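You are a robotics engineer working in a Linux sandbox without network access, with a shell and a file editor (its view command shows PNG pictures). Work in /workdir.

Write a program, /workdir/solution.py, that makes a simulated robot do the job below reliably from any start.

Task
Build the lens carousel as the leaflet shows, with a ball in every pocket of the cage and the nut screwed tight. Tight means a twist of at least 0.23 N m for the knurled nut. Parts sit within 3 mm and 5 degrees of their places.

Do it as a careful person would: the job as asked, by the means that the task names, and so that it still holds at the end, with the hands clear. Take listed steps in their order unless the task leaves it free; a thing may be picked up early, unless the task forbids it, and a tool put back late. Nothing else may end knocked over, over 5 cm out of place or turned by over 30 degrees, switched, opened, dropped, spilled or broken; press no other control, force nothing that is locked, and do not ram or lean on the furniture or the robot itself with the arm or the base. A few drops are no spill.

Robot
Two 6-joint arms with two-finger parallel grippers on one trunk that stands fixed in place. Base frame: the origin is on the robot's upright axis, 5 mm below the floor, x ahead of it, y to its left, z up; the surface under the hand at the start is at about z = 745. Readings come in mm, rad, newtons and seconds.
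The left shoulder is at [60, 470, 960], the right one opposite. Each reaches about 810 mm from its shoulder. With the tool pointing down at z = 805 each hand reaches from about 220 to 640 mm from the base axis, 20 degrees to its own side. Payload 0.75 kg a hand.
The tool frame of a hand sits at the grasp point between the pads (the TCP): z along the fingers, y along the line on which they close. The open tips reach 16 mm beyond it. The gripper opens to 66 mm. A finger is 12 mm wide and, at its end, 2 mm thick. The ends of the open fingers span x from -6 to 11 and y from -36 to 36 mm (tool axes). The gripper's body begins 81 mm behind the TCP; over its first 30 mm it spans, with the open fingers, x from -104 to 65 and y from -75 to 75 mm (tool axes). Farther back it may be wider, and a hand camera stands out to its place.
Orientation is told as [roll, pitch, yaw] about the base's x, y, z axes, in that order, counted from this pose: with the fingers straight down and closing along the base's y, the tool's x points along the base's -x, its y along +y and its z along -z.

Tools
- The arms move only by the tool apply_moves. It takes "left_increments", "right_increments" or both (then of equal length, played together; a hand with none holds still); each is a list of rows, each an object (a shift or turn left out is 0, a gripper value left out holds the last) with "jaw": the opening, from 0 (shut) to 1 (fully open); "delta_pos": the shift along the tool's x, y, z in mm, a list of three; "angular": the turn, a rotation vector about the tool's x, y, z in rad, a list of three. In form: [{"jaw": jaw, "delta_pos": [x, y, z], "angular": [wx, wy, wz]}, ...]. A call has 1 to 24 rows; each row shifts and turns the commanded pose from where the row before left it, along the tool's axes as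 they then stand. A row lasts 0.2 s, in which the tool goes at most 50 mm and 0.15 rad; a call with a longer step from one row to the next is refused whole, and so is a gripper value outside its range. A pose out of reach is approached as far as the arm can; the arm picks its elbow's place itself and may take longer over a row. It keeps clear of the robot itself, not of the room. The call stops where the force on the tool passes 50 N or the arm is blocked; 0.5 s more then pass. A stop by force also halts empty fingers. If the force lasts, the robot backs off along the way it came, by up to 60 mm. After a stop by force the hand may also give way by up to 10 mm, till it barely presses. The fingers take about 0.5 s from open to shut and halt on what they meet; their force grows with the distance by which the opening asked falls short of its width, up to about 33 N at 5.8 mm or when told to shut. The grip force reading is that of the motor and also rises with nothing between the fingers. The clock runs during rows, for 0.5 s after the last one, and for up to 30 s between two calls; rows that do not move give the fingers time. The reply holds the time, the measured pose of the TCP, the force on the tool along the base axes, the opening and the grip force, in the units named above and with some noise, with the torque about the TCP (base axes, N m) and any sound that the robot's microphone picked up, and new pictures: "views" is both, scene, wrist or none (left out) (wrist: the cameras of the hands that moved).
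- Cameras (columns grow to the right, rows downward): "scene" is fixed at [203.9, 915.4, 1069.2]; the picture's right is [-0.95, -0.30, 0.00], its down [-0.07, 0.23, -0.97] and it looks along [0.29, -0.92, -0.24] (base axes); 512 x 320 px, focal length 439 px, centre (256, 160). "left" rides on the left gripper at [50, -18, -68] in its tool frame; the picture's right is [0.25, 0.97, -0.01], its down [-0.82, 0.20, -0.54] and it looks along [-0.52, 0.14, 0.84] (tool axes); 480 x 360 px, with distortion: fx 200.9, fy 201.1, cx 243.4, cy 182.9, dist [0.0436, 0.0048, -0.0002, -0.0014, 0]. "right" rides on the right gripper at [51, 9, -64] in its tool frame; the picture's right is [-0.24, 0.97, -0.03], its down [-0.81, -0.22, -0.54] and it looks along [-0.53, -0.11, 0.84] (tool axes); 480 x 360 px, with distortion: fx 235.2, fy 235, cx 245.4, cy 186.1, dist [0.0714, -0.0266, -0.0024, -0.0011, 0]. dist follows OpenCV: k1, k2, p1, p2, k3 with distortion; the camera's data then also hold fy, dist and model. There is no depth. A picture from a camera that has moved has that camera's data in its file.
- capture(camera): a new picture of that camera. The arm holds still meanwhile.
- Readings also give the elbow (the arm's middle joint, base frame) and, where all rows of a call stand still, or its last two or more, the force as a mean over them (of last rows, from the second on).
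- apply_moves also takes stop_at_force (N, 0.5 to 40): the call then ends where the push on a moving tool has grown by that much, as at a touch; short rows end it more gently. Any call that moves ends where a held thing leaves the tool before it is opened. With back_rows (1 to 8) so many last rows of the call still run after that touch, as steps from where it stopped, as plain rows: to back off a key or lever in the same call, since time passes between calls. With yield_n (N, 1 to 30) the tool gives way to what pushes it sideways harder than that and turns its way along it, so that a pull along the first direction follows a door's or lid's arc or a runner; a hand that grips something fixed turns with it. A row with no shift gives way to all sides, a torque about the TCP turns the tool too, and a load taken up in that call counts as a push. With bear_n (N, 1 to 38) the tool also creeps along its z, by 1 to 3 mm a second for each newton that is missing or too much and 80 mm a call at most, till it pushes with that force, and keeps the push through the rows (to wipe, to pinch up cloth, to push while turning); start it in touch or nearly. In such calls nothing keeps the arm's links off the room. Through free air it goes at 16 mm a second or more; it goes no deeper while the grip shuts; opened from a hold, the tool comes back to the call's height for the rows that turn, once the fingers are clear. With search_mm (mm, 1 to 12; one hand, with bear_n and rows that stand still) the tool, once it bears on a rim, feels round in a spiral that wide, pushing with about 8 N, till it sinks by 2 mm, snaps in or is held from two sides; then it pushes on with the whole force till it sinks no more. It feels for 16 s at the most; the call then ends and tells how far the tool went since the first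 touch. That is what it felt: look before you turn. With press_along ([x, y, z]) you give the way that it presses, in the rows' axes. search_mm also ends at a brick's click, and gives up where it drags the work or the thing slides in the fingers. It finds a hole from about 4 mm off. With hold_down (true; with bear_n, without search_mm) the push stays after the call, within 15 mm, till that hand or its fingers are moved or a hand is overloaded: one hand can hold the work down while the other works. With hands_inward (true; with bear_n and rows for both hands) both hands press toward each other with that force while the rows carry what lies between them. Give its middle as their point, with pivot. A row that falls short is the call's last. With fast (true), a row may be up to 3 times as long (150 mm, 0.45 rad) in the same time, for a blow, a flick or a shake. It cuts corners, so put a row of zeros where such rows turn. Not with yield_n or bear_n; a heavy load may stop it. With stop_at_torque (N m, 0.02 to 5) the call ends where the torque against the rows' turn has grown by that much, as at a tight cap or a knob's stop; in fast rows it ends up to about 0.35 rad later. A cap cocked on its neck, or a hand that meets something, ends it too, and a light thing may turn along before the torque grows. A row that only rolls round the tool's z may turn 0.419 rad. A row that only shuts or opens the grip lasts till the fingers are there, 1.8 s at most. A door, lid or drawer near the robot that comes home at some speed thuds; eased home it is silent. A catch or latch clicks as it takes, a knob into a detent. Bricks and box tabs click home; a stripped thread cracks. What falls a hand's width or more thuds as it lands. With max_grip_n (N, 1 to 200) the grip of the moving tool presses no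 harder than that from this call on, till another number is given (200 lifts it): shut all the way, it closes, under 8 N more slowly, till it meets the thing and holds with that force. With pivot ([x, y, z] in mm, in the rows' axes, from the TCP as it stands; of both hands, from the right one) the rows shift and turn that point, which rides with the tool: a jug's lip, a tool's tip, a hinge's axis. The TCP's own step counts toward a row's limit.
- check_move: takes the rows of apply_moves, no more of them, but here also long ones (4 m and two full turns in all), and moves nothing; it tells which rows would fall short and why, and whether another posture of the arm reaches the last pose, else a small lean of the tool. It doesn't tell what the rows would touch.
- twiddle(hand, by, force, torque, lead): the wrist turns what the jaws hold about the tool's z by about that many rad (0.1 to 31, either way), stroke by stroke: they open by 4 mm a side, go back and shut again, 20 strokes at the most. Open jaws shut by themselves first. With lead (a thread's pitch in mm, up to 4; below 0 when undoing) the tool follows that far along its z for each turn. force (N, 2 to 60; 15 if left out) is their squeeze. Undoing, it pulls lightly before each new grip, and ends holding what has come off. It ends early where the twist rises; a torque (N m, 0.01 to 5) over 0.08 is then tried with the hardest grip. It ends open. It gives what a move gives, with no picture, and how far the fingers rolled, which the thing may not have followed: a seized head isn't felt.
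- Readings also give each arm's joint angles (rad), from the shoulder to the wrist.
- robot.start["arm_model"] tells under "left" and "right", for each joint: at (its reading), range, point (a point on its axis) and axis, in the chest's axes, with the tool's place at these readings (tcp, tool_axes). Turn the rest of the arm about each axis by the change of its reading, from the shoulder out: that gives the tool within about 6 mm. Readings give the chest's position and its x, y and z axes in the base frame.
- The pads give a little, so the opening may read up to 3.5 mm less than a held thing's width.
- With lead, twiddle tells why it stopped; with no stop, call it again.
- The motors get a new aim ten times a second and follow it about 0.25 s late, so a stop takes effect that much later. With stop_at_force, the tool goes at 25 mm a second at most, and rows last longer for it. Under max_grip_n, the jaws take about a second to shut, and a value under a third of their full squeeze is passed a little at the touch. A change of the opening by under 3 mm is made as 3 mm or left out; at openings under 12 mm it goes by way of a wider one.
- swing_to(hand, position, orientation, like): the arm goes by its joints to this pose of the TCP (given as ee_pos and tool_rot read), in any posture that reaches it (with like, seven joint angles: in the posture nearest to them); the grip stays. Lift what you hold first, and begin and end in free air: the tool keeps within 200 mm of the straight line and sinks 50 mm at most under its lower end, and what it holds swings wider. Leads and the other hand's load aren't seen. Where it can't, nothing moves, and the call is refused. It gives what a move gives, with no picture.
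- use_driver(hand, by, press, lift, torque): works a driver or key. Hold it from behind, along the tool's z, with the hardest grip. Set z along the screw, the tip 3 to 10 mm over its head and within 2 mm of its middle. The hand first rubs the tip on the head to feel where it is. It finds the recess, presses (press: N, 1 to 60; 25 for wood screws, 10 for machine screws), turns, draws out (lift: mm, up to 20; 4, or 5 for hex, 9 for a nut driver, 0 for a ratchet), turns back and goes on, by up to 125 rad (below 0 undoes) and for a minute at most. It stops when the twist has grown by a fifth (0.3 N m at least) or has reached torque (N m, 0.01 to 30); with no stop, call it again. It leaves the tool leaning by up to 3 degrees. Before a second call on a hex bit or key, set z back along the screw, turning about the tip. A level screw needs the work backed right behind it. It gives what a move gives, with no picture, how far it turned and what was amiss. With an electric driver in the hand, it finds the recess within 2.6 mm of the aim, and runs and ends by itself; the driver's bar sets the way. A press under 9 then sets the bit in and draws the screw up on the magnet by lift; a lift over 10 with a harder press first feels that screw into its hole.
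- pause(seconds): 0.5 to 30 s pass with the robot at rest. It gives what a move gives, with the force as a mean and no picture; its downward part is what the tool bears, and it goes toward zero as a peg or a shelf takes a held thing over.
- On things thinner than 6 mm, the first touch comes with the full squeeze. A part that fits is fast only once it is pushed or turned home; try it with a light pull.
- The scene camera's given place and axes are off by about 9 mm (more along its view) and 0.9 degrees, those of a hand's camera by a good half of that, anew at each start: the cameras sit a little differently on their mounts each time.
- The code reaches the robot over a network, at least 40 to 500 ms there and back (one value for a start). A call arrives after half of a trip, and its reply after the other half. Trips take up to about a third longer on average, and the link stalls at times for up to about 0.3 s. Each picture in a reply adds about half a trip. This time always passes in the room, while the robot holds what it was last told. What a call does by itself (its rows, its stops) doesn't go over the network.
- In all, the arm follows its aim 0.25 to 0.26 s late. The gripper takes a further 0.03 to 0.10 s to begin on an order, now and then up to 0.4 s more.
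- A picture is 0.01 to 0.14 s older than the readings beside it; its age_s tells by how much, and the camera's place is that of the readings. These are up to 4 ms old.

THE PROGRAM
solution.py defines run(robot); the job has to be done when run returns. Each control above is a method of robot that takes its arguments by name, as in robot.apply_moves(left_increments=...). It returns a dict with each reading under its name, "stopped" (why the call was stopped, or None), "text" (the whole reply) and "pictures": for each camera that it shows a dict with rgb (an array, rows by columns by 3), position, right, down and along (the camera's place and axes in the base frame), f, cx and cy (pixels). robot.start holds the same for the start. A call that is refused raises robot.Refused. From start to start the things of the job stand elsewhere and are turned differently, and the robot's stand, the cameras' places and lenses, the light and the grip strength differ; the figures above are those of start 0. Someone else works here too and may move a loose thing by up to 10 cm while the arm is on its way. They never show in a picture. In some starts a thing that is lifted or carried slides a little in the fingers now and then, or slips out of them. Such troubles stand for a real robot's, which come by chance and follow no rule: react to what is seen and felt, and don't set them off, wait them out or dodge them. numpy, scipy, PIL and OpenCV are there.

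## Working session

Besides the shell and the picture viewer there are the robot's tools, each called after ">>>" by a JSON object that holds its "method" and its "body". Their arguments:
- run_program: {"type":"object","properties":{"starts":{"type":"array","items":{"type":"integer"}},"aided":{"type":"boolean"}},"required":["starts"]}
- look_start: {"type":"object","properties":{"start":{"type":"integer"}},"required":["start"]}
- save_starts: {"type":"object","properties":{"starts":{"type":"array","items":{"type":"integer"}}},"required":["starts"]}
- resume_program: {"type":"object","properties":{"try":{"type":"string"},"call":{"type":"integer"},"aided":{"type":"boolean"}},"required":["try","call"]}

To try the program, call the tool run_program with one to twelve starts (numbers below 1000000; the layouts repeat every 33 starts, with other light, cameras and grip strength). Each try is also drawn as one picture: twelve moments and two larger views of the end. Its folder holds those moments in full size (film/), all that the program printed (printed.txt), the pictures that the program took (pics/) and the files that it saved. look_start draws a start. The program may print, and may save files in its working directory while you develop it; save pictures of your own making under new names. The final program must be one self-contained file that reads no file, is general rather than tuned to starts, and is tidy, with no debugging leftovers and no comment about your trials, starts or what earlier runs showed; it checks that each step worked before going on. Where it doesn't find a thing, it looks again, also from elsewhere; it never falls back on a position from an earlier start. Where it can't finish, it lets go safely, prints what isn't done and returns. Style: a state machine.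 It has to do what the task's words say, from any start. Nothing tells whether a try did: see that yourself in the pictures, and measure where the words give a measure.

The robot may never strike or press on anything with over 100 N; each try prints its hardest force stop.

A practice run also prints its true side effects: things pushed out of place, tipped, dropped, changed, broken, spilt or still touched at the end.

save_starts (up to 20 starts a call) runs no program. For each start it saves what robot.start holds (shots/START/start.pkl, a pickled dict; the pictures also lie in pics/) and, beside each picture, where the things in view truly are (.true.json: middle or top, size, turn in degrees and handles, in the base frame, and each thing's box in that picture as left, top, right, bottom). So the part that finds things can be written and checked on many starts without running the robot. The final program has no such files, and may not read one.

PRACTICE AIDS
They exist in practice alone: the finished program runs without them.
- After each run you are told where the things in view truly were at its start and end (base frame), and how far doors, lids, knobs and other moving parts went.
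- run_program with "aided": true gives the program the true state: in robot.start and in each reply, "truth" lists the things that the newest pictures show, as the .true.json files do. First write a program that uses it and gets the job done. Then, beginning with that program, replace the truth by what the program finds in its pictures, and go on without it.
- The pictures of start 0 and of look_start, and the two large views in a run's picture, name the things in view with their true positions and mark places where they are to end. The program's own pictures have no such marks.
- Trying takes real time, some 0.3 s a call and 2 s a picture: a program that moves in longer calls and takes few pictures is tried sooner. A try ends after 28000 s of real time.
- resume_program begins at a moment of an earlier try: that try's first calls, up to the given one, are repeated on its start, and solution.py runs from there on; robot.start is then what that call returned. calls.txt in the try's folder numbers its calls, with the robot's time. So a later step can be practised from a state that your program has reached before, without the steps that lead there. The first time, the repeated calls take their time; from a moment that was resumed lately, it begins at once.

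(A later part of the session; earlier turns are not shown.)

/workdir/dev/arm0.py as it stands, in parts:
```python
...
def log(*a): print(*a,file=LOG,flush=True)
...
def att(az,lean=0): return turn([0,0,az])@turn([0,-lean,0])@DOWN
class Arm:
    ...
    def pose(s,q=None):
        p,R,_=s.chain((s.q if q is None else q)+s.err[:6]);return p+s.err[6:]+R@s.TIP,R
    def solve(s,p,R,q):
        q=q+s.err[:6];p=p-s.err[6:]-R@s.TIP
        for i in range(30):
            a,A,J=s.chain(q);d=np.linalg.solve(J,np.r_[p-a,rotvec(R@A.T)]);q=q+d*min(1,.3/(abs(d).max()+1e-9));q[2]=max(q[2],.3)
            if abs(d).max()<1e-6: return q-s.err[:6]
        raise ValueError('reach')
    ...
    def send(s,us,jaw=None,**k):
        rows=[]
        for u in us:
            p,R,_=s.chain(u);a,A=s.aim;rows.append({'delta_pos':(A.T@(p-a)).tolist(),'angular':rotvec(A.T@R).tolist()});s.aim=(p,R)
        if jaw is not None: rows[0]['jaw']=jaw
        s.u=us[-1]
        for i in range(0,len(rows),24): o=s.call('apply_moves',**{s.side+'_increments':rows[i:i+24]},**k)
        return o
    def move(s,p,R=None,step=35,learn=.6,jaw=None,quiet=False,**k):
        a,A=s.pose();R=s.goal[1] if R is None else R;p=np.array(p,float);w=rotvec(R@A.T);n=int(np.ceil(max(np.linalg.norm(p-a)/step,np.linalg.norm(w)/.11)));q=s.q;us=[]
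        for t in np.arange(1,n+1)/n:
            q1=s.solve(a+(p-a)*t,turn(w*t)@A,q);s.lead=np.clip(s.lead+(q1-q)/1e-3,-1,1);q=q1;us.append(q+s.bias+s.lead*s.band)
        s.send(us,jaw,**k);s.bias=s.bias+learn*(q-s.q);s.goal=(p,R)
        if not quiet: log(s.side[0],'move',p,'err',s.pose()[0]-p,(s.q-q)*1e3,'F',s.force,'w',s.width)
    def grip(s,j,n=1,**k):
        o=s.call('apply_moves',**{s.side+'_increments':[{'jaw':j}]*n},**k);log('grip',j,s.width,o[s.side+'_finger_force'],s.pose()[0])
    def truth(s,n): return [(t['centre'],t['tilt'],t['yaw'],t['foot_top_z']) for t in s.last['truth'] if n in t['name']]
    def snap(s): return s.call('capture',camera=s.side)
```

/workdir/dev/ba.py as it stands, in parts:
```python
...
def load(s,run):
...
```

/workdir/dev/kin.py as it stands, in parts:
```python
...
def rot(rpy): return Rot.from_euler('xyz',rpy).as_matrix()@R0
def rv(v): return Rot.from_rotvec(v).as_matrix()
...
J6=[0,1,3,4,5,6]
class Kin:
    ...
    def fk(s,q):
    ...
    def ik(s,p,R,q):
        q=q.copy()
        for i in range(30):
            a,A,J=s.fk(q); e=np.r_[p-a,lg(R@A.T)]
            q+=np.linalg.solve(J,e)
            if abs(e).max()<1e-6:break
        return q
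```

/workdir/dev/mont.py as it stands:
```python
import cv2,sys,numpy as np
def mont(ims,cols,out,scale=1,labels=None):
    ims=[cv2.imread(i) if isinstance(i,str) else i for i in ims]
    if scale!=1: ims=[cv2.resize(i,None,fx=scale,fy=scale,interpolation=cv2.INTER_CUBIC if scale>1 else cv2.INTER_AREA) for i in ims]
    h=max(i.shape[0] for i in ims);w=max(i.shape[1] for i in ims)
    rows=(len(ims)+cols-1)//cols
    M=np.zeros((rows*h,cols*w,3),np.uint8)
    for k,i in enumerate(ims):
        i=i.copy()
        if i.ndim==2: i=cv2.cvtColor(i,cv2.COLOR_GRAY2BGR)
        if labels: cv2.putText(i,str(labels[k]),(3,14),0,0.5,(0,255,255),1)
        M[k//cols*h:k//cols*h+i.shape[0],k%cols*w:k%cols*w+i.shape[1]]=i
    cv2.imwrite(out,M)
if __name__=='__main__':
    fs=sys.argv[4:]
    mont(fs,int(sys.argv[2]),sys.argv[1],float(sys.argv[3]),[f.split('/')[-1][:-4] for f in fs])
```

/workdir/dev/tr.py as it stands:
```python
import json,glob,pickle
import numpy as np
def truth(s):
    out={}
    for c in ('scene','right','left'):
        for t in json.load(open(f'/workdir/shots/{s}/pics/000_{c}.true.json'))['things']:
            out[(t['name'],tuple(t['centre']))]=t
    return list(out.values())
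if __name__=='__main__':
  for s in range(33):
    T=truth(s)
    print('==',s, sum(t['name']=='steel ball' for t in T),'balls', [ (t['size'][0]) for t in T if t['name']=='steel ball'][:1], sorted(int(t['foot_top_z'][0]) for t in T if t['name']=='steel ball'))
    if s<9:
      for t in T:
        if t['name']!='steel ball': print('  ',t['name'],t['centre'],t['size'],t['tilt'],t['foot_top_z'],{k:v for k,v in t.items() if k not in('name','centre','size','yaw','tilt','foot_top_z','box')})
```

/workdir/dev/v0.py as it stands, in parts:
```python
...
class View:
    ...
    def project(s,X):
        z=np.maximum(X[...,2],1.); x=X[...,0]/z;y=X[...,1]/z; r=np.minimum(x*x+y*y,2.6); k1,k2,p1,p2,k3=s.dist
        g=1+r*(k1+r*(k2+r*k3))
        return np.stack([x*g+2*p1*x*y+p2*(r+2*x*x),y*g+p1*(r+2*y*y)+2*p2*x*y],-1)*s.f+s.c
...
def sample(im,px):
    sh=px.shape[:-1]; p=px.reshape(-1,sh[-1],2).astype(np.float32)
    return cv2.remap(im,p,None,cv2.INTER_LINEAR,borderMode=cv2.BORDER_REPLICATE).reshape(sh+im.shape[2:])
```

```bash
cd /workdir; cat runs/007_start4/log.txt | sed 's/r move//; s/  */ /g'
```

```text
 [400. -50. 860.] err [-0.7 -4.5 -2.9] [-1.6 -4.8 19. -6.7 -4. -3.8] F [-3. -2.9 0.7] w 66.0
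pause
[[ 3.3 3.3 3.3 3.3 3.3 3.3 3.3 3.3 3.3 3.3 3.3 3.3 3.2 3.2]
 [-3.1 -3.1 -3.1 -3.1 -3.1 -3.1 -3.1 -3.1 -3.1 -3.1 -3.1 -3.1 -3. -3. ]
 [ 0. 0. 0. 0. 0. 0. 0. 0. 0. 0. 0. 0. 0. 0. ]]
[[ 5.3 5. 5.5 5.3 5.4 4.9 5.2 5. 4.9 5.1 5.1 5.1 5.2 5.3]
 [-0.2 -0.3 0. 0.1 0.1 0.1 0.2 0.1 0.1 -0.1 -0.1 0.2 0. -0.1]]
zero
[[ 3.2 3.2 3.2 3.2 3.2 3.2 3.2 3.2 3.2 3.2 3.2 3.2 3.2 3.2]
 [-3. -3. -3. -3. -3. -3. -3. -3. -3. -3. -3. -3. -3. -3. ]
 [ 0. 0. 0. 0. 0. 0. 0. 0. 0. 0. 0. 0. 0. 0. ]]
[[ 5. 4.9 5.3 5. 5. 5.1 5.2 4.9 4.9 5.3 4.8 5. 5.1 4.7]
 [ 0. -0.1 -0.1 -0. -0.3 0.1 -0.3 0.1 -0.2 -0.1 0.2 0.1 -0. -0.1]]
tiny
[[ 3.2 3.2 3.2 3.2 3.2 3.2 3.2 3.2 3.2 3.2 3.2 3.2 3.2 3.2]
 [-3. -3.1 -3.1 -3.1 -3.1 -3.1 -3.1 -3.1 -3.1 -3.1 -3.1 -3.2 -3.2 -3.2]
 [ 0. 0. 0. 0. 0. 0. 0. 0. 0. 0. 0. 0. 0. 0. ]]
[[ 5.1 5.1 4.9 5.3 5. 5.5 5.1 5.2 5.1 5. 4.9 5. 5.1 5.3]
 [ 0.3 -0.1 -0. -0.1 0.2 -0.1 0.4 -0.1 -0.1 0.1 -0.2 -0.4 -0. 0. ]]
y.5
[[ 2.3 1.1 1.1 1. 0.1 -0.4 -0.4 -0.4 -0.2 -0.2 -0.2 -0.2 -0.2 -0.5]
 [-3.7 -3.3 -3.2 -3.6 -3.9 -2.2 -2.6 -3.1 -2.7 -2.9 -3.4 -3.9 -3.4 -3.5]
 [-0.1 -1.4 -1. -1. -0.9 -1.3 -1.3 -1.3 -1.4 -1.4 -1.4 -1.4 -1.4 -1.8]]
[[ 5.3 5.5 5.5 5.7 5.6 4.9 -0.3 0.6 2.8 3.5 3.9 3.9 4. 5. ]
 [-0.1 0.9 0.6 -0.1 -0.3 -0.9 -0.4 -1. 0.5 -0.5 -0.6 -0.3 -0.9 0.1]]
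y-3+still
[[-0.5 -0.3 -0.6 -0.4 -0.7 -0.6 -0.6 -0.8 -0.9 -0.8 -0.7 -0.3 -0.7 -0.6]
 [ 0.7 -0.4 -0.1 0.7 -0.2 -0.6 -0.4 -0.7 0.5 0.1 -1.5 -1.2 0.2 0.1]
 [-1.7 -1.6 -2.2 -1.9 -2.4 -2.6 -1.7 -1.7 -1.9 -2.1 -1.5 -1. -0.2 -0.6]]
[[ 1.6 1. 4. 0.9 2.5 1.9 4.3 0.1 0.7 2.9 4.3 5.5 5.4 2.3]
 [ 0. 0. -0.1 0.2 0. 0.1 0.3 -0.1 0.1 0. 0.5 0.3 0.6 0.1]]
y 6x.5
[[-0.6 -0.1 -0.3 -0.3 -0.4 -0.6 -0.8 -0.5 -0.5 -0.3 -0.3 -0.3 -0. -0.1]
 [-2.7 -2.6 -3.5 -2.2 -2.4 -2.1 -2.2 -3.3 -2.3 -2.3 -1.8 -1.9 -1.8 -2.7]
 [-0.5 -0.6 -0.5 -0.4 -0. 0. -0. 0.8 1. 1.1 1.6 1.7 2.1 2.3]]
[[ 3.4 4.7 0.5 2.9 1.7 2.8 3.7 1.1 -0.3 -0.7 -2.4 -0.7 1.5 2.2]
 [-0.5 0.6 -0. -0.9 0.3 -0.1 0.3 -0.7 -0.3 0.2 1.2 0.6 -0.6 -0.6]]
y-3 stopf
[[-0.1 -0.3 -0.4 -0.2 -0.2 -0.3 -0.8 -0.6 -0.6 -0.8 -0.6 -0.3 -0.3 -0.5]
 [ 0.2 -0.5 0.5 -0.1 -0. -0.3 -0.1 0.4 1.5 0.7 1.2 1.1 0.7 1.3]
 [ 2.3 2.1 1.8 1.7 1.5 1.3 0.3 -0. -0.1 -0.1 -0.3 -0.7 -0.6 -0.8]]
[[ 1.4 3.7 2.6 4.5 -0.5 2.7 5.7 2.4 1.9 2.9 1.7 -1. 0.5 2.5]
 [ 0.7 -0.2 -0.7 -0.6 0. -1. 1.1 -0.1 0.3 0.5 -1. 0.6 0.1 -0.7]]
 [428. -30. 840.] err [-0.3 3. -0.5] [ 5.4 23.2 -43.1 -4.6 25.7 11.2] F [-5.1 -4.7 0.4] w 33.0
 [428. -30. 800.] err [2.9 0.5 0.3] [ -1.5 11.2 -22.9 -4.6 10.4 3.2] F [0.7 0.8 1.7] w 33.0
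 [428. -30. 775.] err [1.4 0.5 1.6] [-2.1 -3.6 1.5 2.2 -5. -7. ] F [-0.7 0.5 2.3] w 33.0
 [428. -30. 775.] err [ 0.6 -1.4 -1.7] [-2.2 4.3 -2.8 -0.6 3.4 2.5] F [-4.3 -5. -0.8] w 33.0
grip 0 7.3 33.2 [427.6 -30.6 773.3]
[([428.0, -30.0, 782.0], 0, -87.0, [741.0, 823.0])]
 [420. -30. 775.] err [ 5.9 -1.8 -1.7] [ -9.5 8.4 -11.1 -1.2 -2.9 -0.7] F [ 8.8 8.1 -1.5] w 7.3
[([426.0, -31.0, 782.0], 0, -87.0, [741.0, 823.0])]
 [410. -30. 775.] err [ 5.7 -6.7 -1.7] [-13.6 -5.5 16.8 -5.1 -12.3 6.6] F [ 7.5 5.5 -0.8] w 7.3
[([416.0, -36.0, 782.0], 0, -88.0, [741.0, 823.0])]
 [400. -30. 775.] err [ 2.4 -5.9 -1.9] [-8.3 -4.1 14.7 -4.8 -3.6 3.9] F [ 5.9 4.5 -3.8] w 7.5
[([403.0, -35.0, 782.0], 0, -88.0, [741.0, 823.0])]
 [390. -30. 775.] err [-3.2 -0.7 -2.2] [ 4.7 0.6 6.6 -2.2 1.1 -2.6] F [ 4.9 3.5 -4.8] w 7.5
[([387.0, -30.0, 782.0], 0, -88.0, [741.0, 823.0])]
 [370. -30. 775.] err [-7.8 7.8 1. ] [ 18.8 -2.5 1.3 3.8 -8.6 -12.1] F [ 6.3 10.4 -4.9] w 7.5
[([363.0, -21.0, 785.0], 2, -76.0, [739.0, 831.0])]
 [350. -30. 775.] err [-2. 5.8 3.2] [ 8.4 -3.7 -4.7 2.3 -6.9 -7.8] F [ 6.3 11.3 -4.1] w 7.5
[([349.0, -23.0, 787.0], 4, -69.0, [738.0, 836.0])]
 [350. -30. 780.] err [-5.2 1.2 -2.3] [8.2 3. 2.5 3.2 2.3 5.5] F [ 4.3 9. -5.9] w 7.5
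[([346.0, -28.0, 787.0], 3, -69.0, [739.0, 834.0])]
 [350. -30. 785.] err [-3.1 -1.8 -4.5] [ 2.6 10.5 -3.5 0.6 12. 6.1] F [ 3. 6.1 -7.2] w 7.5
[([348.0, -31.0, 790.0], 5, -71.0, [739.0, 840.0])]
 [350. -30. 790.] err [ 1.1 -4.4 -1.8] [-5.3 -1.6 9.9 -3. -0.1 -0.7] F [ 3.3 6.1 -7.1] w 7.5
[([352.0, -33.0, 797.0], 5, -71.0, [745.0, 849.0])]
 [350. -30. 790.] err [-0.5 -2.8 -1.8] [-1.3 -1.7 9.9 -2.3 -2.2 0.6] F [ 0.9 0.5 -5.5] w 7.5
[([350.0, -32.0, 797.0], 6, -71.0, [745.0, 849.0])]
 [350. -30. 790.] err [-1.7 -1.6 -1.6] [-0.4 -1.4 8.4 4. -1.7 -2.6] F [-2.8 -2.6 -4.8] w 7.5
[([349.0, -30.0, 798.0], 6, -71.0, [745.0, 850.0])]
 [350. -30. 790.] err [1.6 0.4 2.5] [-0.2 -1.7 -6. -5. 4.8 8.9] F [-1.8 -4.1 -3. ] w 7.5
[([353.0, -28.0, 801.0], 6, -71.0, [749.0, 854.0])]
 [350. -30. 775.] err [2.1 2.4 5.3] [-1.4 -8.5 -3. 1.9 -2.7 -4.9] F [ 0.5 0.5 -0.1] w 7.5
[([353.0, -26.0, 789.0], 6, -71.0, [736.0, 842.0])]
 [350. -30. 775.] err [0.6 0.4 3. ] [-1.1 -6.4 1.4 1.5 0.1 2.3] F [ 1.1 1.8 -1.3] w 7.5
[([351.0, -28.0, 787.0], 4, -71.0, [738.0, 836.0])]
 [350. -30. 775.] err [0.6 0.5 0.5] [-1. 1.2 -4. 1.7 1.8 -4.6] F [-1.5 -3.4 -0.6] w 7.5
[([352.0, -28.0, 784.0], 2, -71.0, [739.0, 829.0])]
grip 0.5 33.4 0.0 [350.6 -29.4 775.4]
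 extra {'right hand out of reach, approached as far as the arm can': 'row 3 (row 3: the arm would meet the other arm; short by 17.0 mm and 0.0 rad)'}
 [350. -30. 860.] err [ 1. -0.2 -17.8] [ -0.7 20.2 24.4 -2.7 -45.6 4.3] F [ 2.4 2.9 -2. ] w 33.4
[([353.0, -27.0, 782.0], 0, -71.0, [741.0, 823.0])]
```

```bash
cd /workdir
cat > tmp/t.py <<'E'
import sys;sys.path.insert(0,'/workdir/dev')
from v0 import *
from tr import truth
from mont import mont
ims=[]
S=[0,2,5,6,8,9,11,12,16,19,20,23,25,30,31]
for s in S:
    st=pickle.load(open(f'shots/{s}/start.pkl','rb'));T={t['name'].split()[-1]:t for t in truth(s)}
    z=T['base']['foot_top_z'][0]
    X,Y=np.meshgrid(np.arange(760,140,-2.),np.arange(460,-340,-2.),indexing='ij');P=np.stack([X,Y,X*0+z+4],-1)
    v=View(st['pictures']['scene']);u=v.project((P-v.p)@v.R)
    b=T['base']
    bb=[t for t in __import__('json').load(open(f'shots/{s}/pics/000_scene.true.json'))['things'] if 'steel' in t['name'] and 'box' in t]
    u+=np.mean([np.reshape(t['box'],(2,2)).mean(0)-v.project((np.array(t['centre'])-v.p)@v.R) for t in bb],0)
    im=sample(v.rgb,u)[:,:,::-1].copy()
    for sg in(1,-1):
        for r in(595,660):cv2.circle(im,(int((460-470*sg)/2),350),r//2,(255,255,0) if r<600 else(0,255,255),1)
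    ims.append(im)
mont(ims,5,'tmp/a.png',1,S)
E
python3 tmp/t.py
```

```text
numpy/_core/fromnumeric.py:3860: RuntimeWarning: Mean of empty slice.
  return _methods._mean(a, axis=axis, dtype=dtype,
numpy/_core/_methods.py:144: RuntimeWarning: invalid value encountered in scalar divide
  ret = ret.dtype.type(ret / rcount)
```

View /workdir/tmp/a.png

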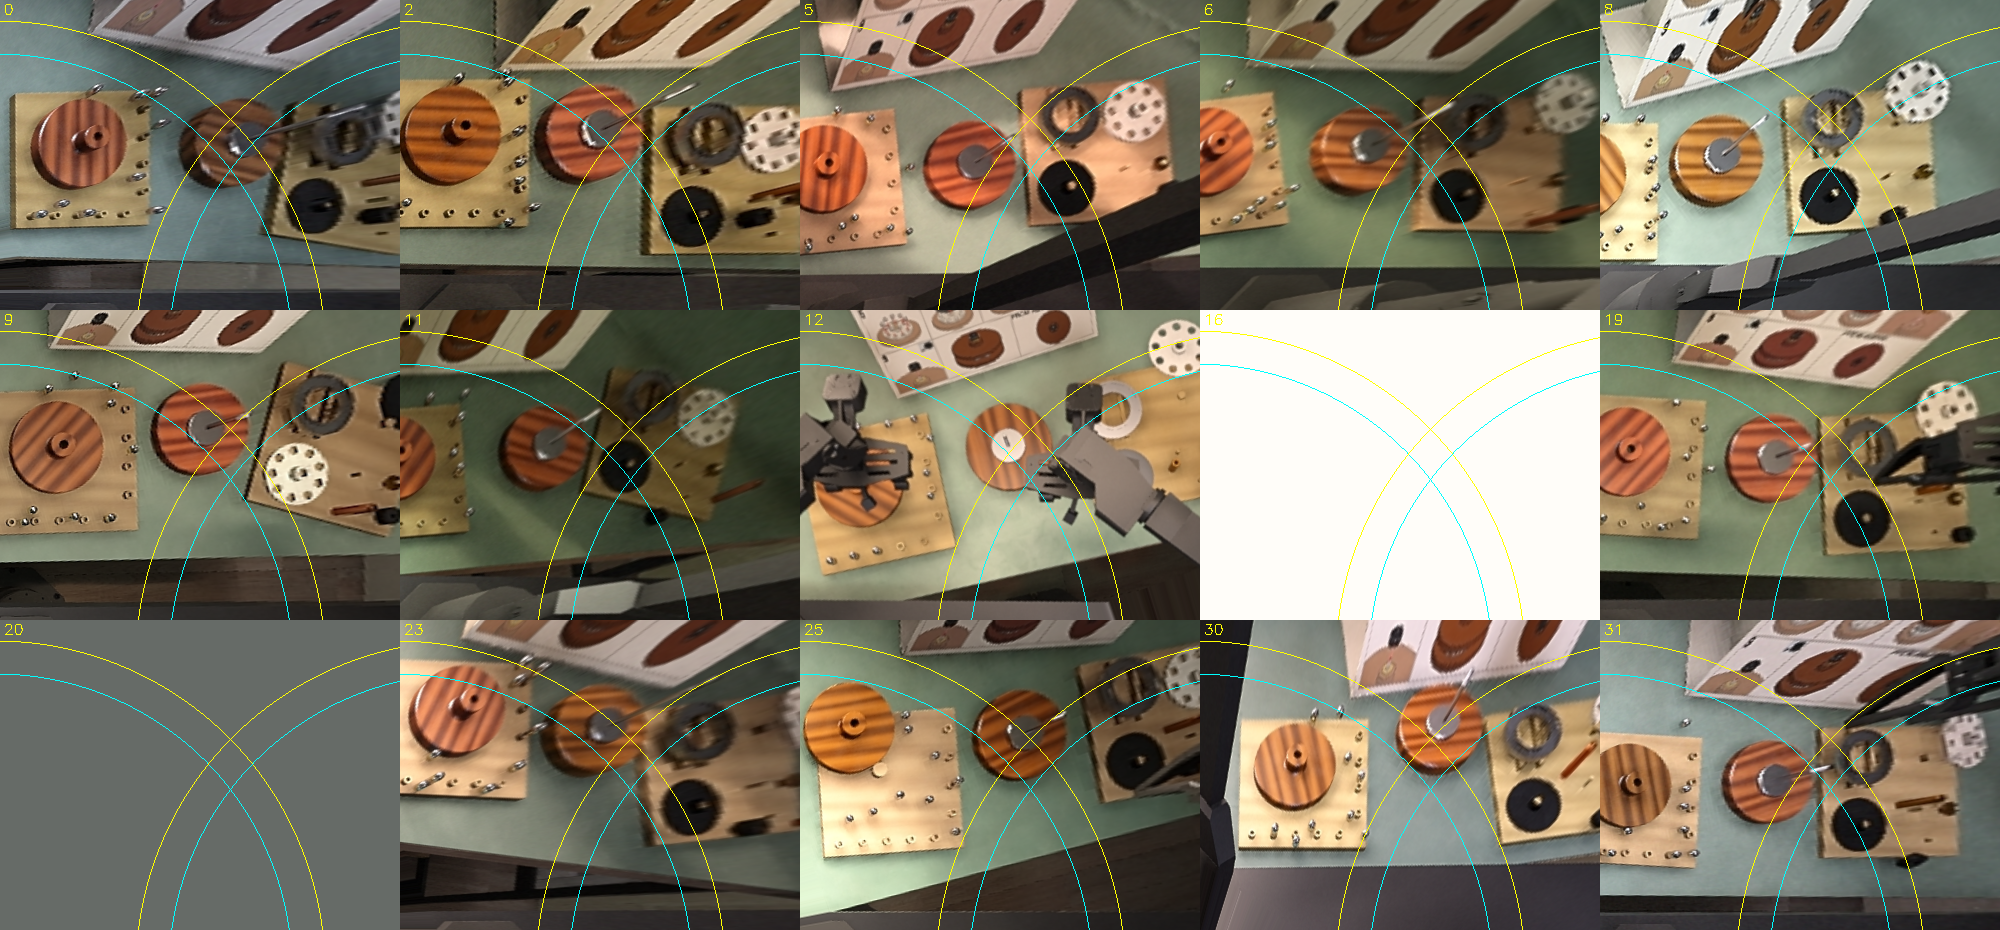

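```bash
cd /workdir
cat dev/arm0.py > solution.py; cat >> solution.py <<'E'
def run(robot):
    a=Arm(robot,'right');a.err=np.r_[np.array([1.7,0,-.5,-5,-1.3,2.2])/100,-3.6,2,-.3]
    l=Arm(robot,'left');l.err=np.r_[np.array([.6,.2,-.5,-.7,-2.7,-.7])/100,-4.1,2.3,0]
    s=167/170;Z=741;B=np.array([428,-30,Z]);V=lambda z:np.array([0,0,z])
    l.move([330,400,950],att(-.3))
    def settle(a,p,tol=.8):
        for i in range(8):
            a.move(p,quiet=True,learn=.3)
            e=a.pose()[0]-p
            if np.hypot(*e[:2])<tol and abs(e[2])<1:break
        log('settle',i,e)
    def pick(a,n,p,R,w):
        log('==',n);p=np.array(p,float);a.move([*p[:2],860],R,jaw=(w+16)/66,quiet=True);a.move(p+V(25),quiet=True);a.snap();settle(a,p);a.grip(0,2);a.move([*p[:2],870],step=15,quiet=True);a.snap();log(a.truth(n),a.pose()[0])
    def wiggle(a,n,p,r=2.5,push=8):
        R=a.goal[1];us=[];q=a.q
        for i in range(22):
            t=i*1.1;q1=a.solve(p+np.array([np.cos(t),np.sin(t),0])*r*(i+4)/25*(i<21)-V(push),R,q);q=q1;us.append(q+a.bias+np.array([0,1,0,0,0,0])*a.band)
        a.send(us);log('wiggle',a.pose()[0]-p,a.force,a.truth(n))
    def leave(a,n,w):
        a.snap();a.grip((w+10)/66);p=a.pose()[0];a.move([*p[:2],870],step=15,quiet=True);a.snap();log('done',a.truth(n),a.truth('base'))
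    try:
        R=att(.87);off=R[:,1]*44.7*s
        pick(a,'race',np.array([438,-224,Z+19*s])+off,R,22);a.move(B+off+V(130),quiet=True);a.snap();a.move(B+off+V(40),quiet=True);settle(a,B+off+V(28));a.snap();log(a.truth('race'));a.move(B+off+V(21));wiggle(a,'race',B+off+V(22*s));leave(a,'race',22)
        pick(a,'bush',[307,-267,Z+(9+22)*s],R,16);a.move(B+V(130),quiet=True);settle(a,B+V((83.5+22)*s+3));a.snap();log(a.truth('bush'))
        for i in range(2):
            wiggle(a,'bush',B+V((83.5+22)*s))
            if a.pose()[0][2]<Z+(83.5+22)*s-3:break
        a.move(B+V(60),step=8);leave(a,'bush',16)
        pick(a,'cage',[422,-400,Z+(9+6)*s],att(.3),28);a.move(B+V(130),R,quiet=True);settle(a,B+V((83.5+6)*s+6));a.snap();log(a.truth('cage'));settle(a,B+V((65.5+6)*s+3));a.snap()
        for i in range(2):
            wiggle(a,'cage',B+V((65.5+6)*s))
            if a.pose()[0][2]<Z+(65.5+6)*s-3:break
        a.move(B+V(34),step=5);leave(a,'cage',28)
        a.move(B+V(70)+[-30,-35,0],quiet=True);a.snap();a.move(B+V(150),quiet=True)
        a.move([330,-350,930],att(.3),quiet=True)
        pick(l,'steel',[398,155,Z+13],att(-.8,.2),16);l.move(B+[-27,36,130],att(-.93,.2),quiet=True);l.snap();l.move(B+[-27,36,50]);l.snap()
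    finally: pickle.dump(CALLS,open('log.pkl','wb'))
E
```

```text
(no output)
```

>>> {"method": "run_program", "body": {"starts": [4], "aided": true}}

```text
start 4: the program ran to its end; ended at 127 s after 100 calls; force stops 0; side effects: table ball0 is still touched; picture: runs/008_start4/film.png
truly, at the start (base frame, mm): spindle base middle [428.0, -30.0, 782.0], turned -87.0 degrees; grooved race middle [438.0, -224.0, 760.0], turned 79.0 degrees; bronze bush middle [307.0, -267.0, 771.0], turned 121.0 degrees; ball cage middle [422.0, -400.0, 756.0], turned 171.0 degrees; steel ball middle [398.0, 155.0, 758.0], turned 91.0 degrees; steel ball middle [562.0, 79.0, 758.0], turned -178.0 degrees; steel ball middle [360.0, 240.0, 758.0], turned 33.0 degrees; steel ball middle [591.0, 200.0, 758.0], turned 92.0 degrees; steel ball middle [342.0, 135.0, 758.0], turned -36.0 degrees; steel ball middle [428.0, 121.0, 763.0], turned -21.0 degrees; steel ball middle [374.0, 314.0, 762.0], turned -175.0 degrees; steel ball middle [431.0, 222.0, 758.0], turned -41.0 degrees; steel ball middle [364.0, 205.0, 758.0], turned 61.0 degrees; thrust disc middle [317.0, -166.0, 755.0], turned 32.0 degrees; acacia platter middle [549.0, 339.0, 762.0], turned 133.0 degrees; knurled nut middle [357.0, -281.0, 758.0], turned 37.0 degrees
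truly, at the end (base frame, mm): spindle base middle [428.0, -30.0, 782.0], turned -87.0 degrees; grooved race middle [428.0, -30.0, 760.0], turned 77.0 degrees; bronze bush middle [449.0, -1.0, 771.0], turned 129.0 degrees; ball cage middle [427.0, -27.0, 782.0], turned -156.0 degrees; steel ball middle [403.0, 6.0, 796.0], turned 84.0 degrees; steel ball middle [562.0, 79.0, 758.0], turned -178.0 degrees; steel ball middle [360.0, 240.0, 758.0], turned 33.0 degrees; steel ball middle [591.0, 200.0, 758.0], turned 92.0 degrees; steel ball middle [342.0, 135.0, 758.0], turned -36.0 degrees; steel ball middle [428.0, 121.0, 763.0], turned -21.0 degrees; steel ball middle [374.0, 314.0, 762.0], turned -175.0 degrees; steel ball middle [431.0, 222.0, 758.0], turned -41.0 degrees; steel ball middle [364.0, 205.0, 758.0], turned 61.0 degrees; thrust disc middle [317.0, -166.0, 755.0], turned 32.0 degrees; acacia platter middle [549.0, 339.0, 762.0], turned 133.0 degrees; brass washer middle [269.0, -334.0, 758.0], turned -102.0 degrees
```

```bash
cd /workdir; cat runs/008_start4/log.txt | sed 's/r move//; s/  */ /g' | cut -c1-200; python3 dev/mont.py tmp/a.png 4 .9 $(ls runs/008_start4/pics/*.png | tail -n +4)
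```

```text
l move [330. 400. 950.] err [-1.2 -3.8 0.7] [ 7.7 -13.4 11.1 8.8 -14.9 3.8] F [ 2.8 -1. -0.3] w 66.0
== race
settle 2 [-0.4 0.7 -0.3]
grip 0 22.0 32.8 [ 403.6 -195.5 759.7]
[([437.0, -226.0, 866.0], 1, 78.0, [862.0, 870.0])] [ 403.6 -196.5 865.5]
settle 5 [ 0. -0.6 -0.6]
[([428.0, -31.0, 770.0], 0, 78.0, [766.0, 773.0])]
 [394.4 -1.7 762. ] err [ 0.6 -0.1 2.8] [ 0.3 -8.5 7.4 -3.3 -3.7 4.1] F [-2.6 -3.2 -1. ] w 22.0
wiggle [1.9 2.2 1.3] [-4. -5.2 12.1] [([429.0, -29.0, 765.0], 1, 77.0, [761.0, 770.0])]
grip 0.48484848484848486 31.9 0.1 [393.8 3. 763.9]
done [([428.0, -29.0, 760.0], 0, 77.0, [758.0, 763.0])] [([428.0, -30.0, 782.0], 0, -87.0, [741.0, 823.0])]
== bush
settle 4 [-0.2 -0.2 -0.4]
grip 0 13.9 32.9 [ 306.1 -267.8 771. ]
[([308.0, -267.0, 870.0], 0, 120.0, [849.0, 892.0])] [ 306.8 -267.5 870.5]
settle 7 [-2.1 -1. -1.9]
[([427.0, -30.0, 846.0], 0, 120.0, [824.0, 867.0])]
wiggle [ 0.5 1.5 -0.4] [-3.6 -3.2 2. ] [([430.0, -28.0, 845.0], 1, 120.0, [823.0, 866.0])]
wiggle [ 1. 1.9 -0.4] [-3. -3.7 6.2] [([430.0, -27.0, 844.0], 1, 120.0, [823.0, 866.0])]
 [428. -30. 801.] err [ 8.3 10.1 37. ] [ -0. -61.6 -3.8 1.1 -15.8 -2.2] F [ 1.1 2.3 22.8] w 13.9
grip 0.3939393939393939 25.7 0.0 [429.6 -28.3 806.5]
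done [([449.0, -2.0, 771.0], 90, 130.0, [760.0, 781.0])] [([428.0, -30.0, 782.0], 0, -87.0, [741.0, 823.0])]
== cage
settle 2 [-0.1 -0.3 -0. ]
grip 0 25.7 32.9 [ 422.3 -400.4 755.6]
[([420.0, -402.0, 869.0], 0, 171.0, [861.0, 876.0])] [ 419.8 -402.2 867.9]
settle 7 [ 0.2 -0.2 -2.5]
[([429.0, -29.0, 833.0], 0, -156.0, [827.0, 840.0])]
settle 4 [-0.1 -0.4 1. ]
wiggle [ -0.9 -0.6 -13.4] [-2. -1.6 -0.3] [([427.0, -30.0, 798.0], 0, -156.0, [792.0, 805.0])]
 [428. -30. 775.] err [1.6 2. 8. ] [ 0.5 -16.5 5. -1.1 -4.8 3.2] F [-1.4 -1.1 7.7] w 25.7
grip 0.5757575757575758 37.0 0.1 [429.6 -28.4 781.4]
done [([427.0, -27.0, 782.0], 12, -156.0, [760.0, 804.0])] [([428.0, -30.0, 782.0], 0, -87.0, [741.0, 823.0])]
== steel
settle 0 [ 0.6 -0.6 0. ]
grip 0 14.1 32.9 [398. 154.4 752.9]
[([396.0, 153.0, 872.0], 1, 91.0, [864.0, 880.0]), ([562.0, 79.0, 758.0], 0, -178.0, [750.0, 765.0]), ([360.0, 240.0, 758.0], 0, 33.0, [750.0, 765.0]), ([591.0, 200.0, 758.0], 0, 92.0, [750.0, 765.0])
l move [401. 6. 791.] err [1.7 0.3 0.1] [-1.7 -0.9 2. -3.4 -6.1 -1.7] F [ 1.3 -0.9 1.1] w 14.1
```

View /workdir/tmp/a.png

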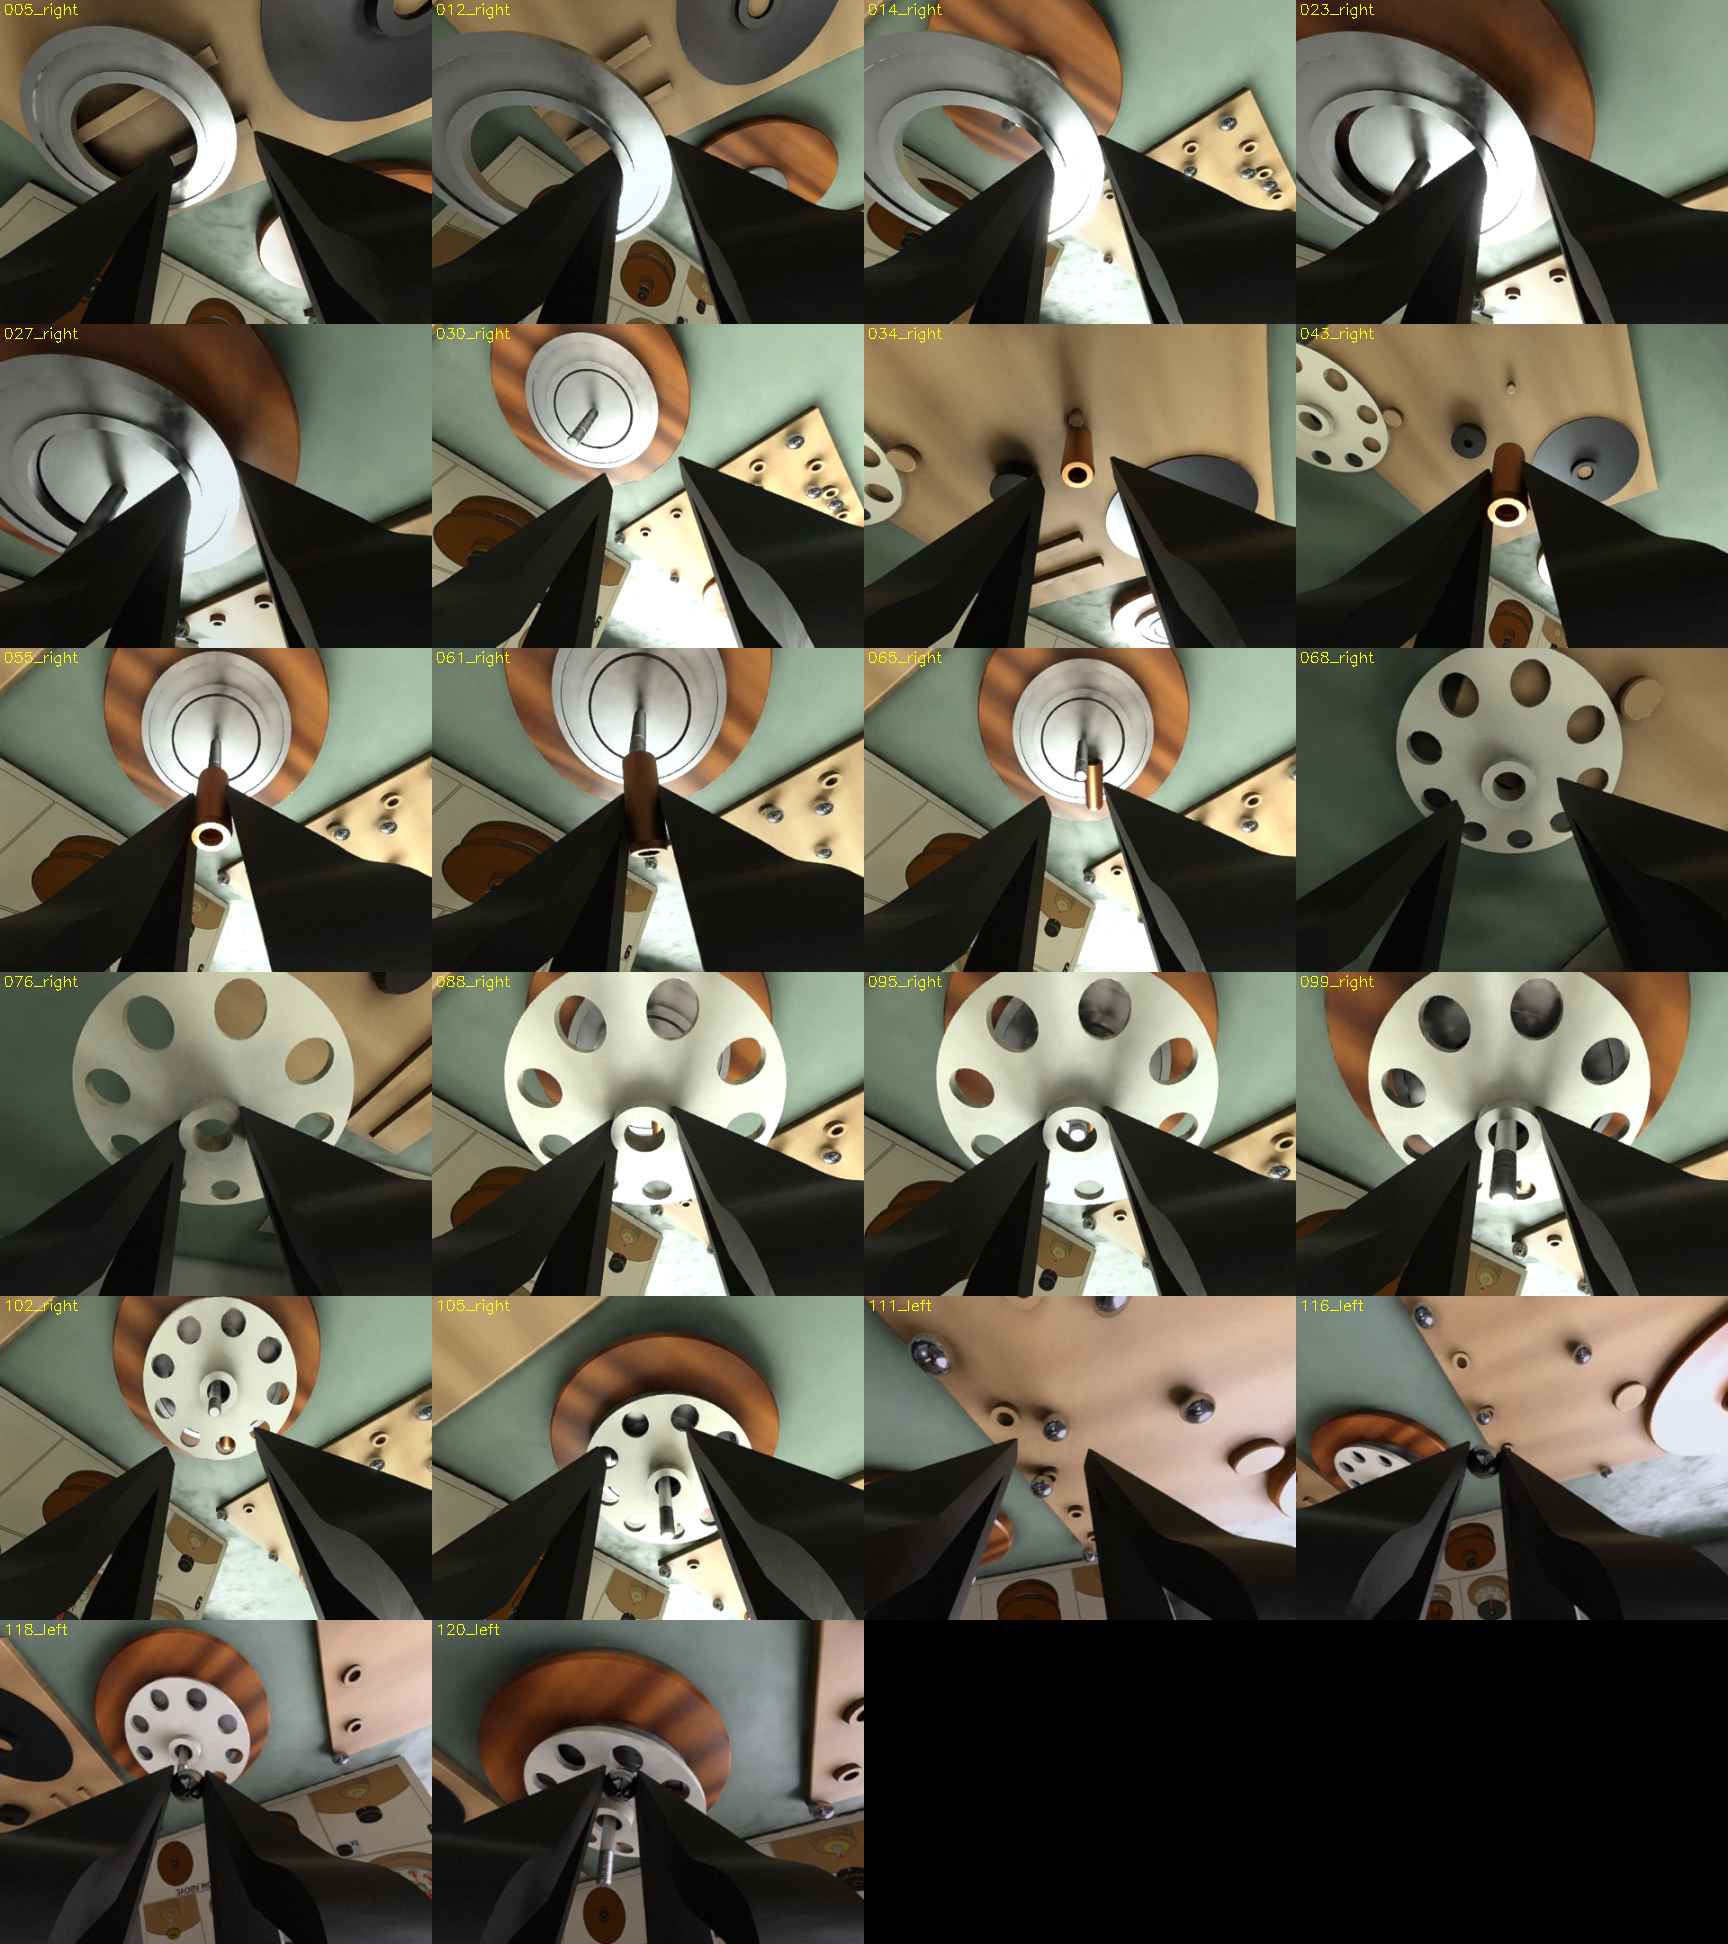

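```bash
cd /workdir
cat > tmp/t.py <<'E'
import sys;sys.path.insert(0,'/workdir/dev')
from kin import *
import pickle
np.set_printoptions(precision=2,suppress=True,linewidth=220)
for run,s,h in(('005',1,'right'),('005',3,'left'),('007',4,'right'),('008',4,'right')):
    st=pickle.load(open(f'shots/{s}/start.pkl','rb')); L=pickle.load(open(f'runs/{run}_start{s}/log.pkl','rb'))
    K=Kin(st,h); p=np.array(st[h+'_ee_pos']);R=rot(st[h+'_tool_rot']); E=[];TT=[];JJ=[];DP=[];EP=[]
    for n,k,o in L:
        if n=='apply_moves' and h+'_increments' in k:
            p0=p
            for r in k[h+'_increments']:
                p=p+R@r.get('delta_pos',[0,0,0]);R=R@rv(r.get('angular',[0,0,0]))
            q=np.array(o[h+'_joint angles'])[J6];a,A,J=K.fk(q);JJ.append(J);DP.append(p-p0);EP.append(p-a)
            E.append(K.ik(p,R,q)-q);TT.append(-J.T@np.r_[np.array(o[h+'_force'])/1000,o[h+'_ft_torque']])
        if n=='swing_to' and k['hand']==h: break
    E=np.array(E)[:-1];TT=np.array(TT)[:-1]
    print(run,s,h,'kp',np.array([np.polyfit(E[:,j],TT[:,j],1)[0] for j in range(6)]),'corr',np.array([np.corrcoef(E[:,j],TT[:,j])[0,1] for j in range(6)]),'tau10/90',np.percentile(TT,10,0),np.percentile(TT,90,0))
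    if run=='008':
        for i in list(range(4,21))+list(range(36,47)): print(i,DP[i].round(1),EP[i].round(1),(E[i]*1e3).round().astype(int),TT[i],(JJ[i]@(TT[i]/[80,80,80,10,10,10]-E[i]))[:3].round(1))
E
python3 tmp/t.py | sed 's/  */ /g'
```

```text
005 1 right kp [ 23.35 -5.75 120.11 2.04 -66.63 -0.04] corr [ 0.24 -0.15 0.82 0.08 -0.43 -0.01] tau10/90 [-0.31 -0.91 -1.39 -0.13 -0.9 -0.03] [0.28 0.45 1.49 0.12 1.05 0.03]
005 3 left kp [ 24.66 -8.76 118.78 -7.29 -79.35 1.4 ] corr [ 0.23 -0.22 0.85 -0.24 -0.46 0.25] tau10/90 [-0.32 -0.81 -1.35 -0.15 -0.88 -0.03] [0.37 0.45 1.53 0.1 1.19 0.02]
007 4 right kp [ 39.62 8.66 39.2 23.18 -36.4 3.96] corr [ 0.5 0.16 0.64 0.42 -0.36 0.51] tau10/90 [-0.49 -0.86 -1.44 -0.16 -1.02 -0.03] [0.39 0.31 0.51 0.16 0.3 0.03]
008 4 right kp [ 23.87 48.22 41.74 2.02 -10.1 1.03] corr [ 0.32 0.46 0.46 0.13 -0.1 0.19] tau10/90 [-0.32 -1.31 -1.31 -0.13 -1.14 -0.03] [0.3 0.8 1.48 0.11 1.38 0.04]
4 [ 4.1 3.1 12.8] [5.7 2.6 9.2] [ -4 -16 -9 3 2 -3] [ 0.08 -1.12 -0.13 -0.03 0.37 -0.04] [-9.1 -5. -2.5]
5 [0. 0. 0.] [5.9 2.6 8.5] [ -4 -16 -6 3 -5 -1] [-0.14 0.4 0.36 -0.03 0.18 0.03] [-10.2 -7.4 -11.5]
6 [ -1.9 -1. 110.7] [ 5. 1.2 14.1] [ -4 -26 -9 -3 1 -2] [-0. -1.88 -0.81 -0.14 0.33 -0.04] [-4.9 -4.2 -0.9]
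7 [-11.7 192.6 -9.4] [ 3.6 -2.4 0.9] [ -8 -15 26 1 -21 -6] [-0.22 -1.89 -1.88 -0.16 -1.13 0.02] [17.4 22.8 18.8]
8 [ 1.7 -4.5 -92.3] [ 0.8 -0.7 -0.7] [-4 -3 8 7 -8 -7] [ 0.02 -0.44 -0.17 -0.05 0.03 0.02] [0.3 0.9 4.5]
9 [-0.6 6.1 -6.4] [0.5 4.3 2.7] [ 2 0 -9 6 -6 -4] [ 0.22 -2.03 -2.24 0.03 -1.31 -0. ] [21.3 27.4 19.5]
10 [-1.4 -1.2 0.1] [-1.4 2.4 2.5] [ 3 -3 -3 5 1 -5] [ 0.18 -1.16 -1.21 0.03 -0.66 0.01] [11.9 14.6 10. ]
11 [-0.2 0. -0.1] [-1.8 2.7 2.1] [ 3 -5 3 6 -5 -1] [ 0.25 -1.99 -2.2 -0.02 -1.23 -0.01] [22.8 27.1 19.6]
12 [ 1.2 2.7 12.1] [ 1.9 5.9 18.2] [ 2 -34 5 5 -7 -6] [ 0.14 -1.23 0.89 -0.02 1.53 0.02] [-21.4 -30.2 -11.7]
13 [2.1 1.3 5.3] [ 3.6 7. 22.4] [ 2 -33 -12 -1 5 4] [ 0.51 -2.4 -0.7 0.05 0.59 -0.01] [-10.1 -7.8 -2.1]
14 [0.1 0.4 1. ] [ 3.1 6.5 20.8] [ 3 -33 -5 -1 -1 6] [-0.34 -2.24 -0.81 -0.22 0.4 0.02] [ 1.9 -11. -1.7]
15 [ -3.8 -5. -27.1] [-0.7 1. -1.9] [ 1 3 1 3 -6 0] [-0.15 -1.3 -1.43 -0.11 -0.81 0.02] [17.9 16.1 16.1]
16 [ 0.8 0.5 -7. ] [-1.4 -0.5 -7.8] [ -1 4 19 8 -24 -19] [ 0.03 5.54 1.4 0.01 -1.59 -0.14] [ 10. 12. -37.6]
17 [0. 0. 0.] [ 1.3 -3. -7.8] [ -6 4 19 4 -22 -15] [-0.4 5.3 1.72 -0.15 -1.15 -0.12] [ 6.5 3.3 -37.1]
18 [ -1.2 5.5 117.5] [-1.1 0.7 3.4] [ -1 -15 18 8 -11 -4] [-0.05 -1.01 -1.26 0.06 -0.96 0.01] [14.1 18.4 8.3]
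19 [ -90.7 -270.3 -6.1] [ 1.8 -0.3 1.8] [ -7 -6 1 5 -5 -13] [ 0.36 -0.03 0.87 0.23 0.51 0.05] [-16.3 -4.2 -4.2]
20 [ 0.4 -4.2 -75.1] [-1.8 -2.3 -4.5] [-1 11 5 -3 -4 -5] [ 0.13 0.27 0.34 0.02 0.05 -0.01] [-1.4 0.9 2.7]
36 [1. 0. 1.4] [1.9 0.1 5.9] [ -2 -15 8 0 -9 -8] [ 0.22 -0.85 -1.13 0.06 -0.75 -0.01] [ 8.6 16.1 4. ]
37 [ -0.9 0.7 -12.5] [-1.3 -1.3 -5.1] [ -1 0 18 3 -11 -4] [-0.35 0.77 -0.4 -0.12 -0.86 -0.04] [16.4 11.1 1. ]
38 [-0. 0. 0.] [-1.7 -1.8 -5.5] [ -1 -5 29 3 -18 -4] [ 0.08 3.05 0.72 0.03 -1. -0.02] [ 10.2 13.1 -19.1]
39 [ 0.1 -1.3 -37.6] [ -8.7 -9.8 -36. ] [-1 45 33 3 -4 -4] [-0.37 13.17 7.22 -0.29 0.34 -0.03] [-16.2 -31. -88.4]
40 [0. 0. 0.] [-2.6 -2.2 -4.7] [-1 0 16 5 -4 -4] [ 0.23 0.75 0.36 0.02 0.03 -0. ] [-1.1 1.3 -2. ]
41 [-1.1 -0.9 51.2] [-0.1 0.7 -0.6] [-1 4 -5 6 1 -2] [ 0.02 -0.63 -1.35 0.09 -1.22 0. ] [17.4 22.1 8.7]
42 [ -8. -365.7 8.7] [-0.9 -3.1 4. ] [ -5 -18 11 -6 -5 1] [ 0.14 -0.32 1.19 0.11 0.87 0.05] [-21.8 2.2 -5.7]
43 [ -2.5 -4.6 -87.3] [-3.3 -4.3 -4.8] [ -4 7 12 -16 -10 12] [-0.08 0.53 0.46 -0.13 0.03 -0.06] [-0.5 1.5 1.2]
44 [ 0.7 -1. -23.9] [-4.4 -4.3 -6.7] [ -4 10 15 -15 -18 5] [ 0.23 0.68 0.45 0.03 0.01 -0.01] [-0.1 5. 2.6]
45 [ 0.1 -0.1 -0.4] [-3.3 -4.1 -5. ] [ -4 9 9 -16 -9 10] [-0.14 0.92 0.35 -0.06 -0.17 0.02] [ 2.9 2.5 -0.1]
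46 [4.5 0.6 2.7] [-0.2 -3. -2.9] [ -2 7 1 -16 -5 15] [-0.21 0.07 -0.54 -0.04 -0.29 0.01] [8.9 2.7 3.6]
```

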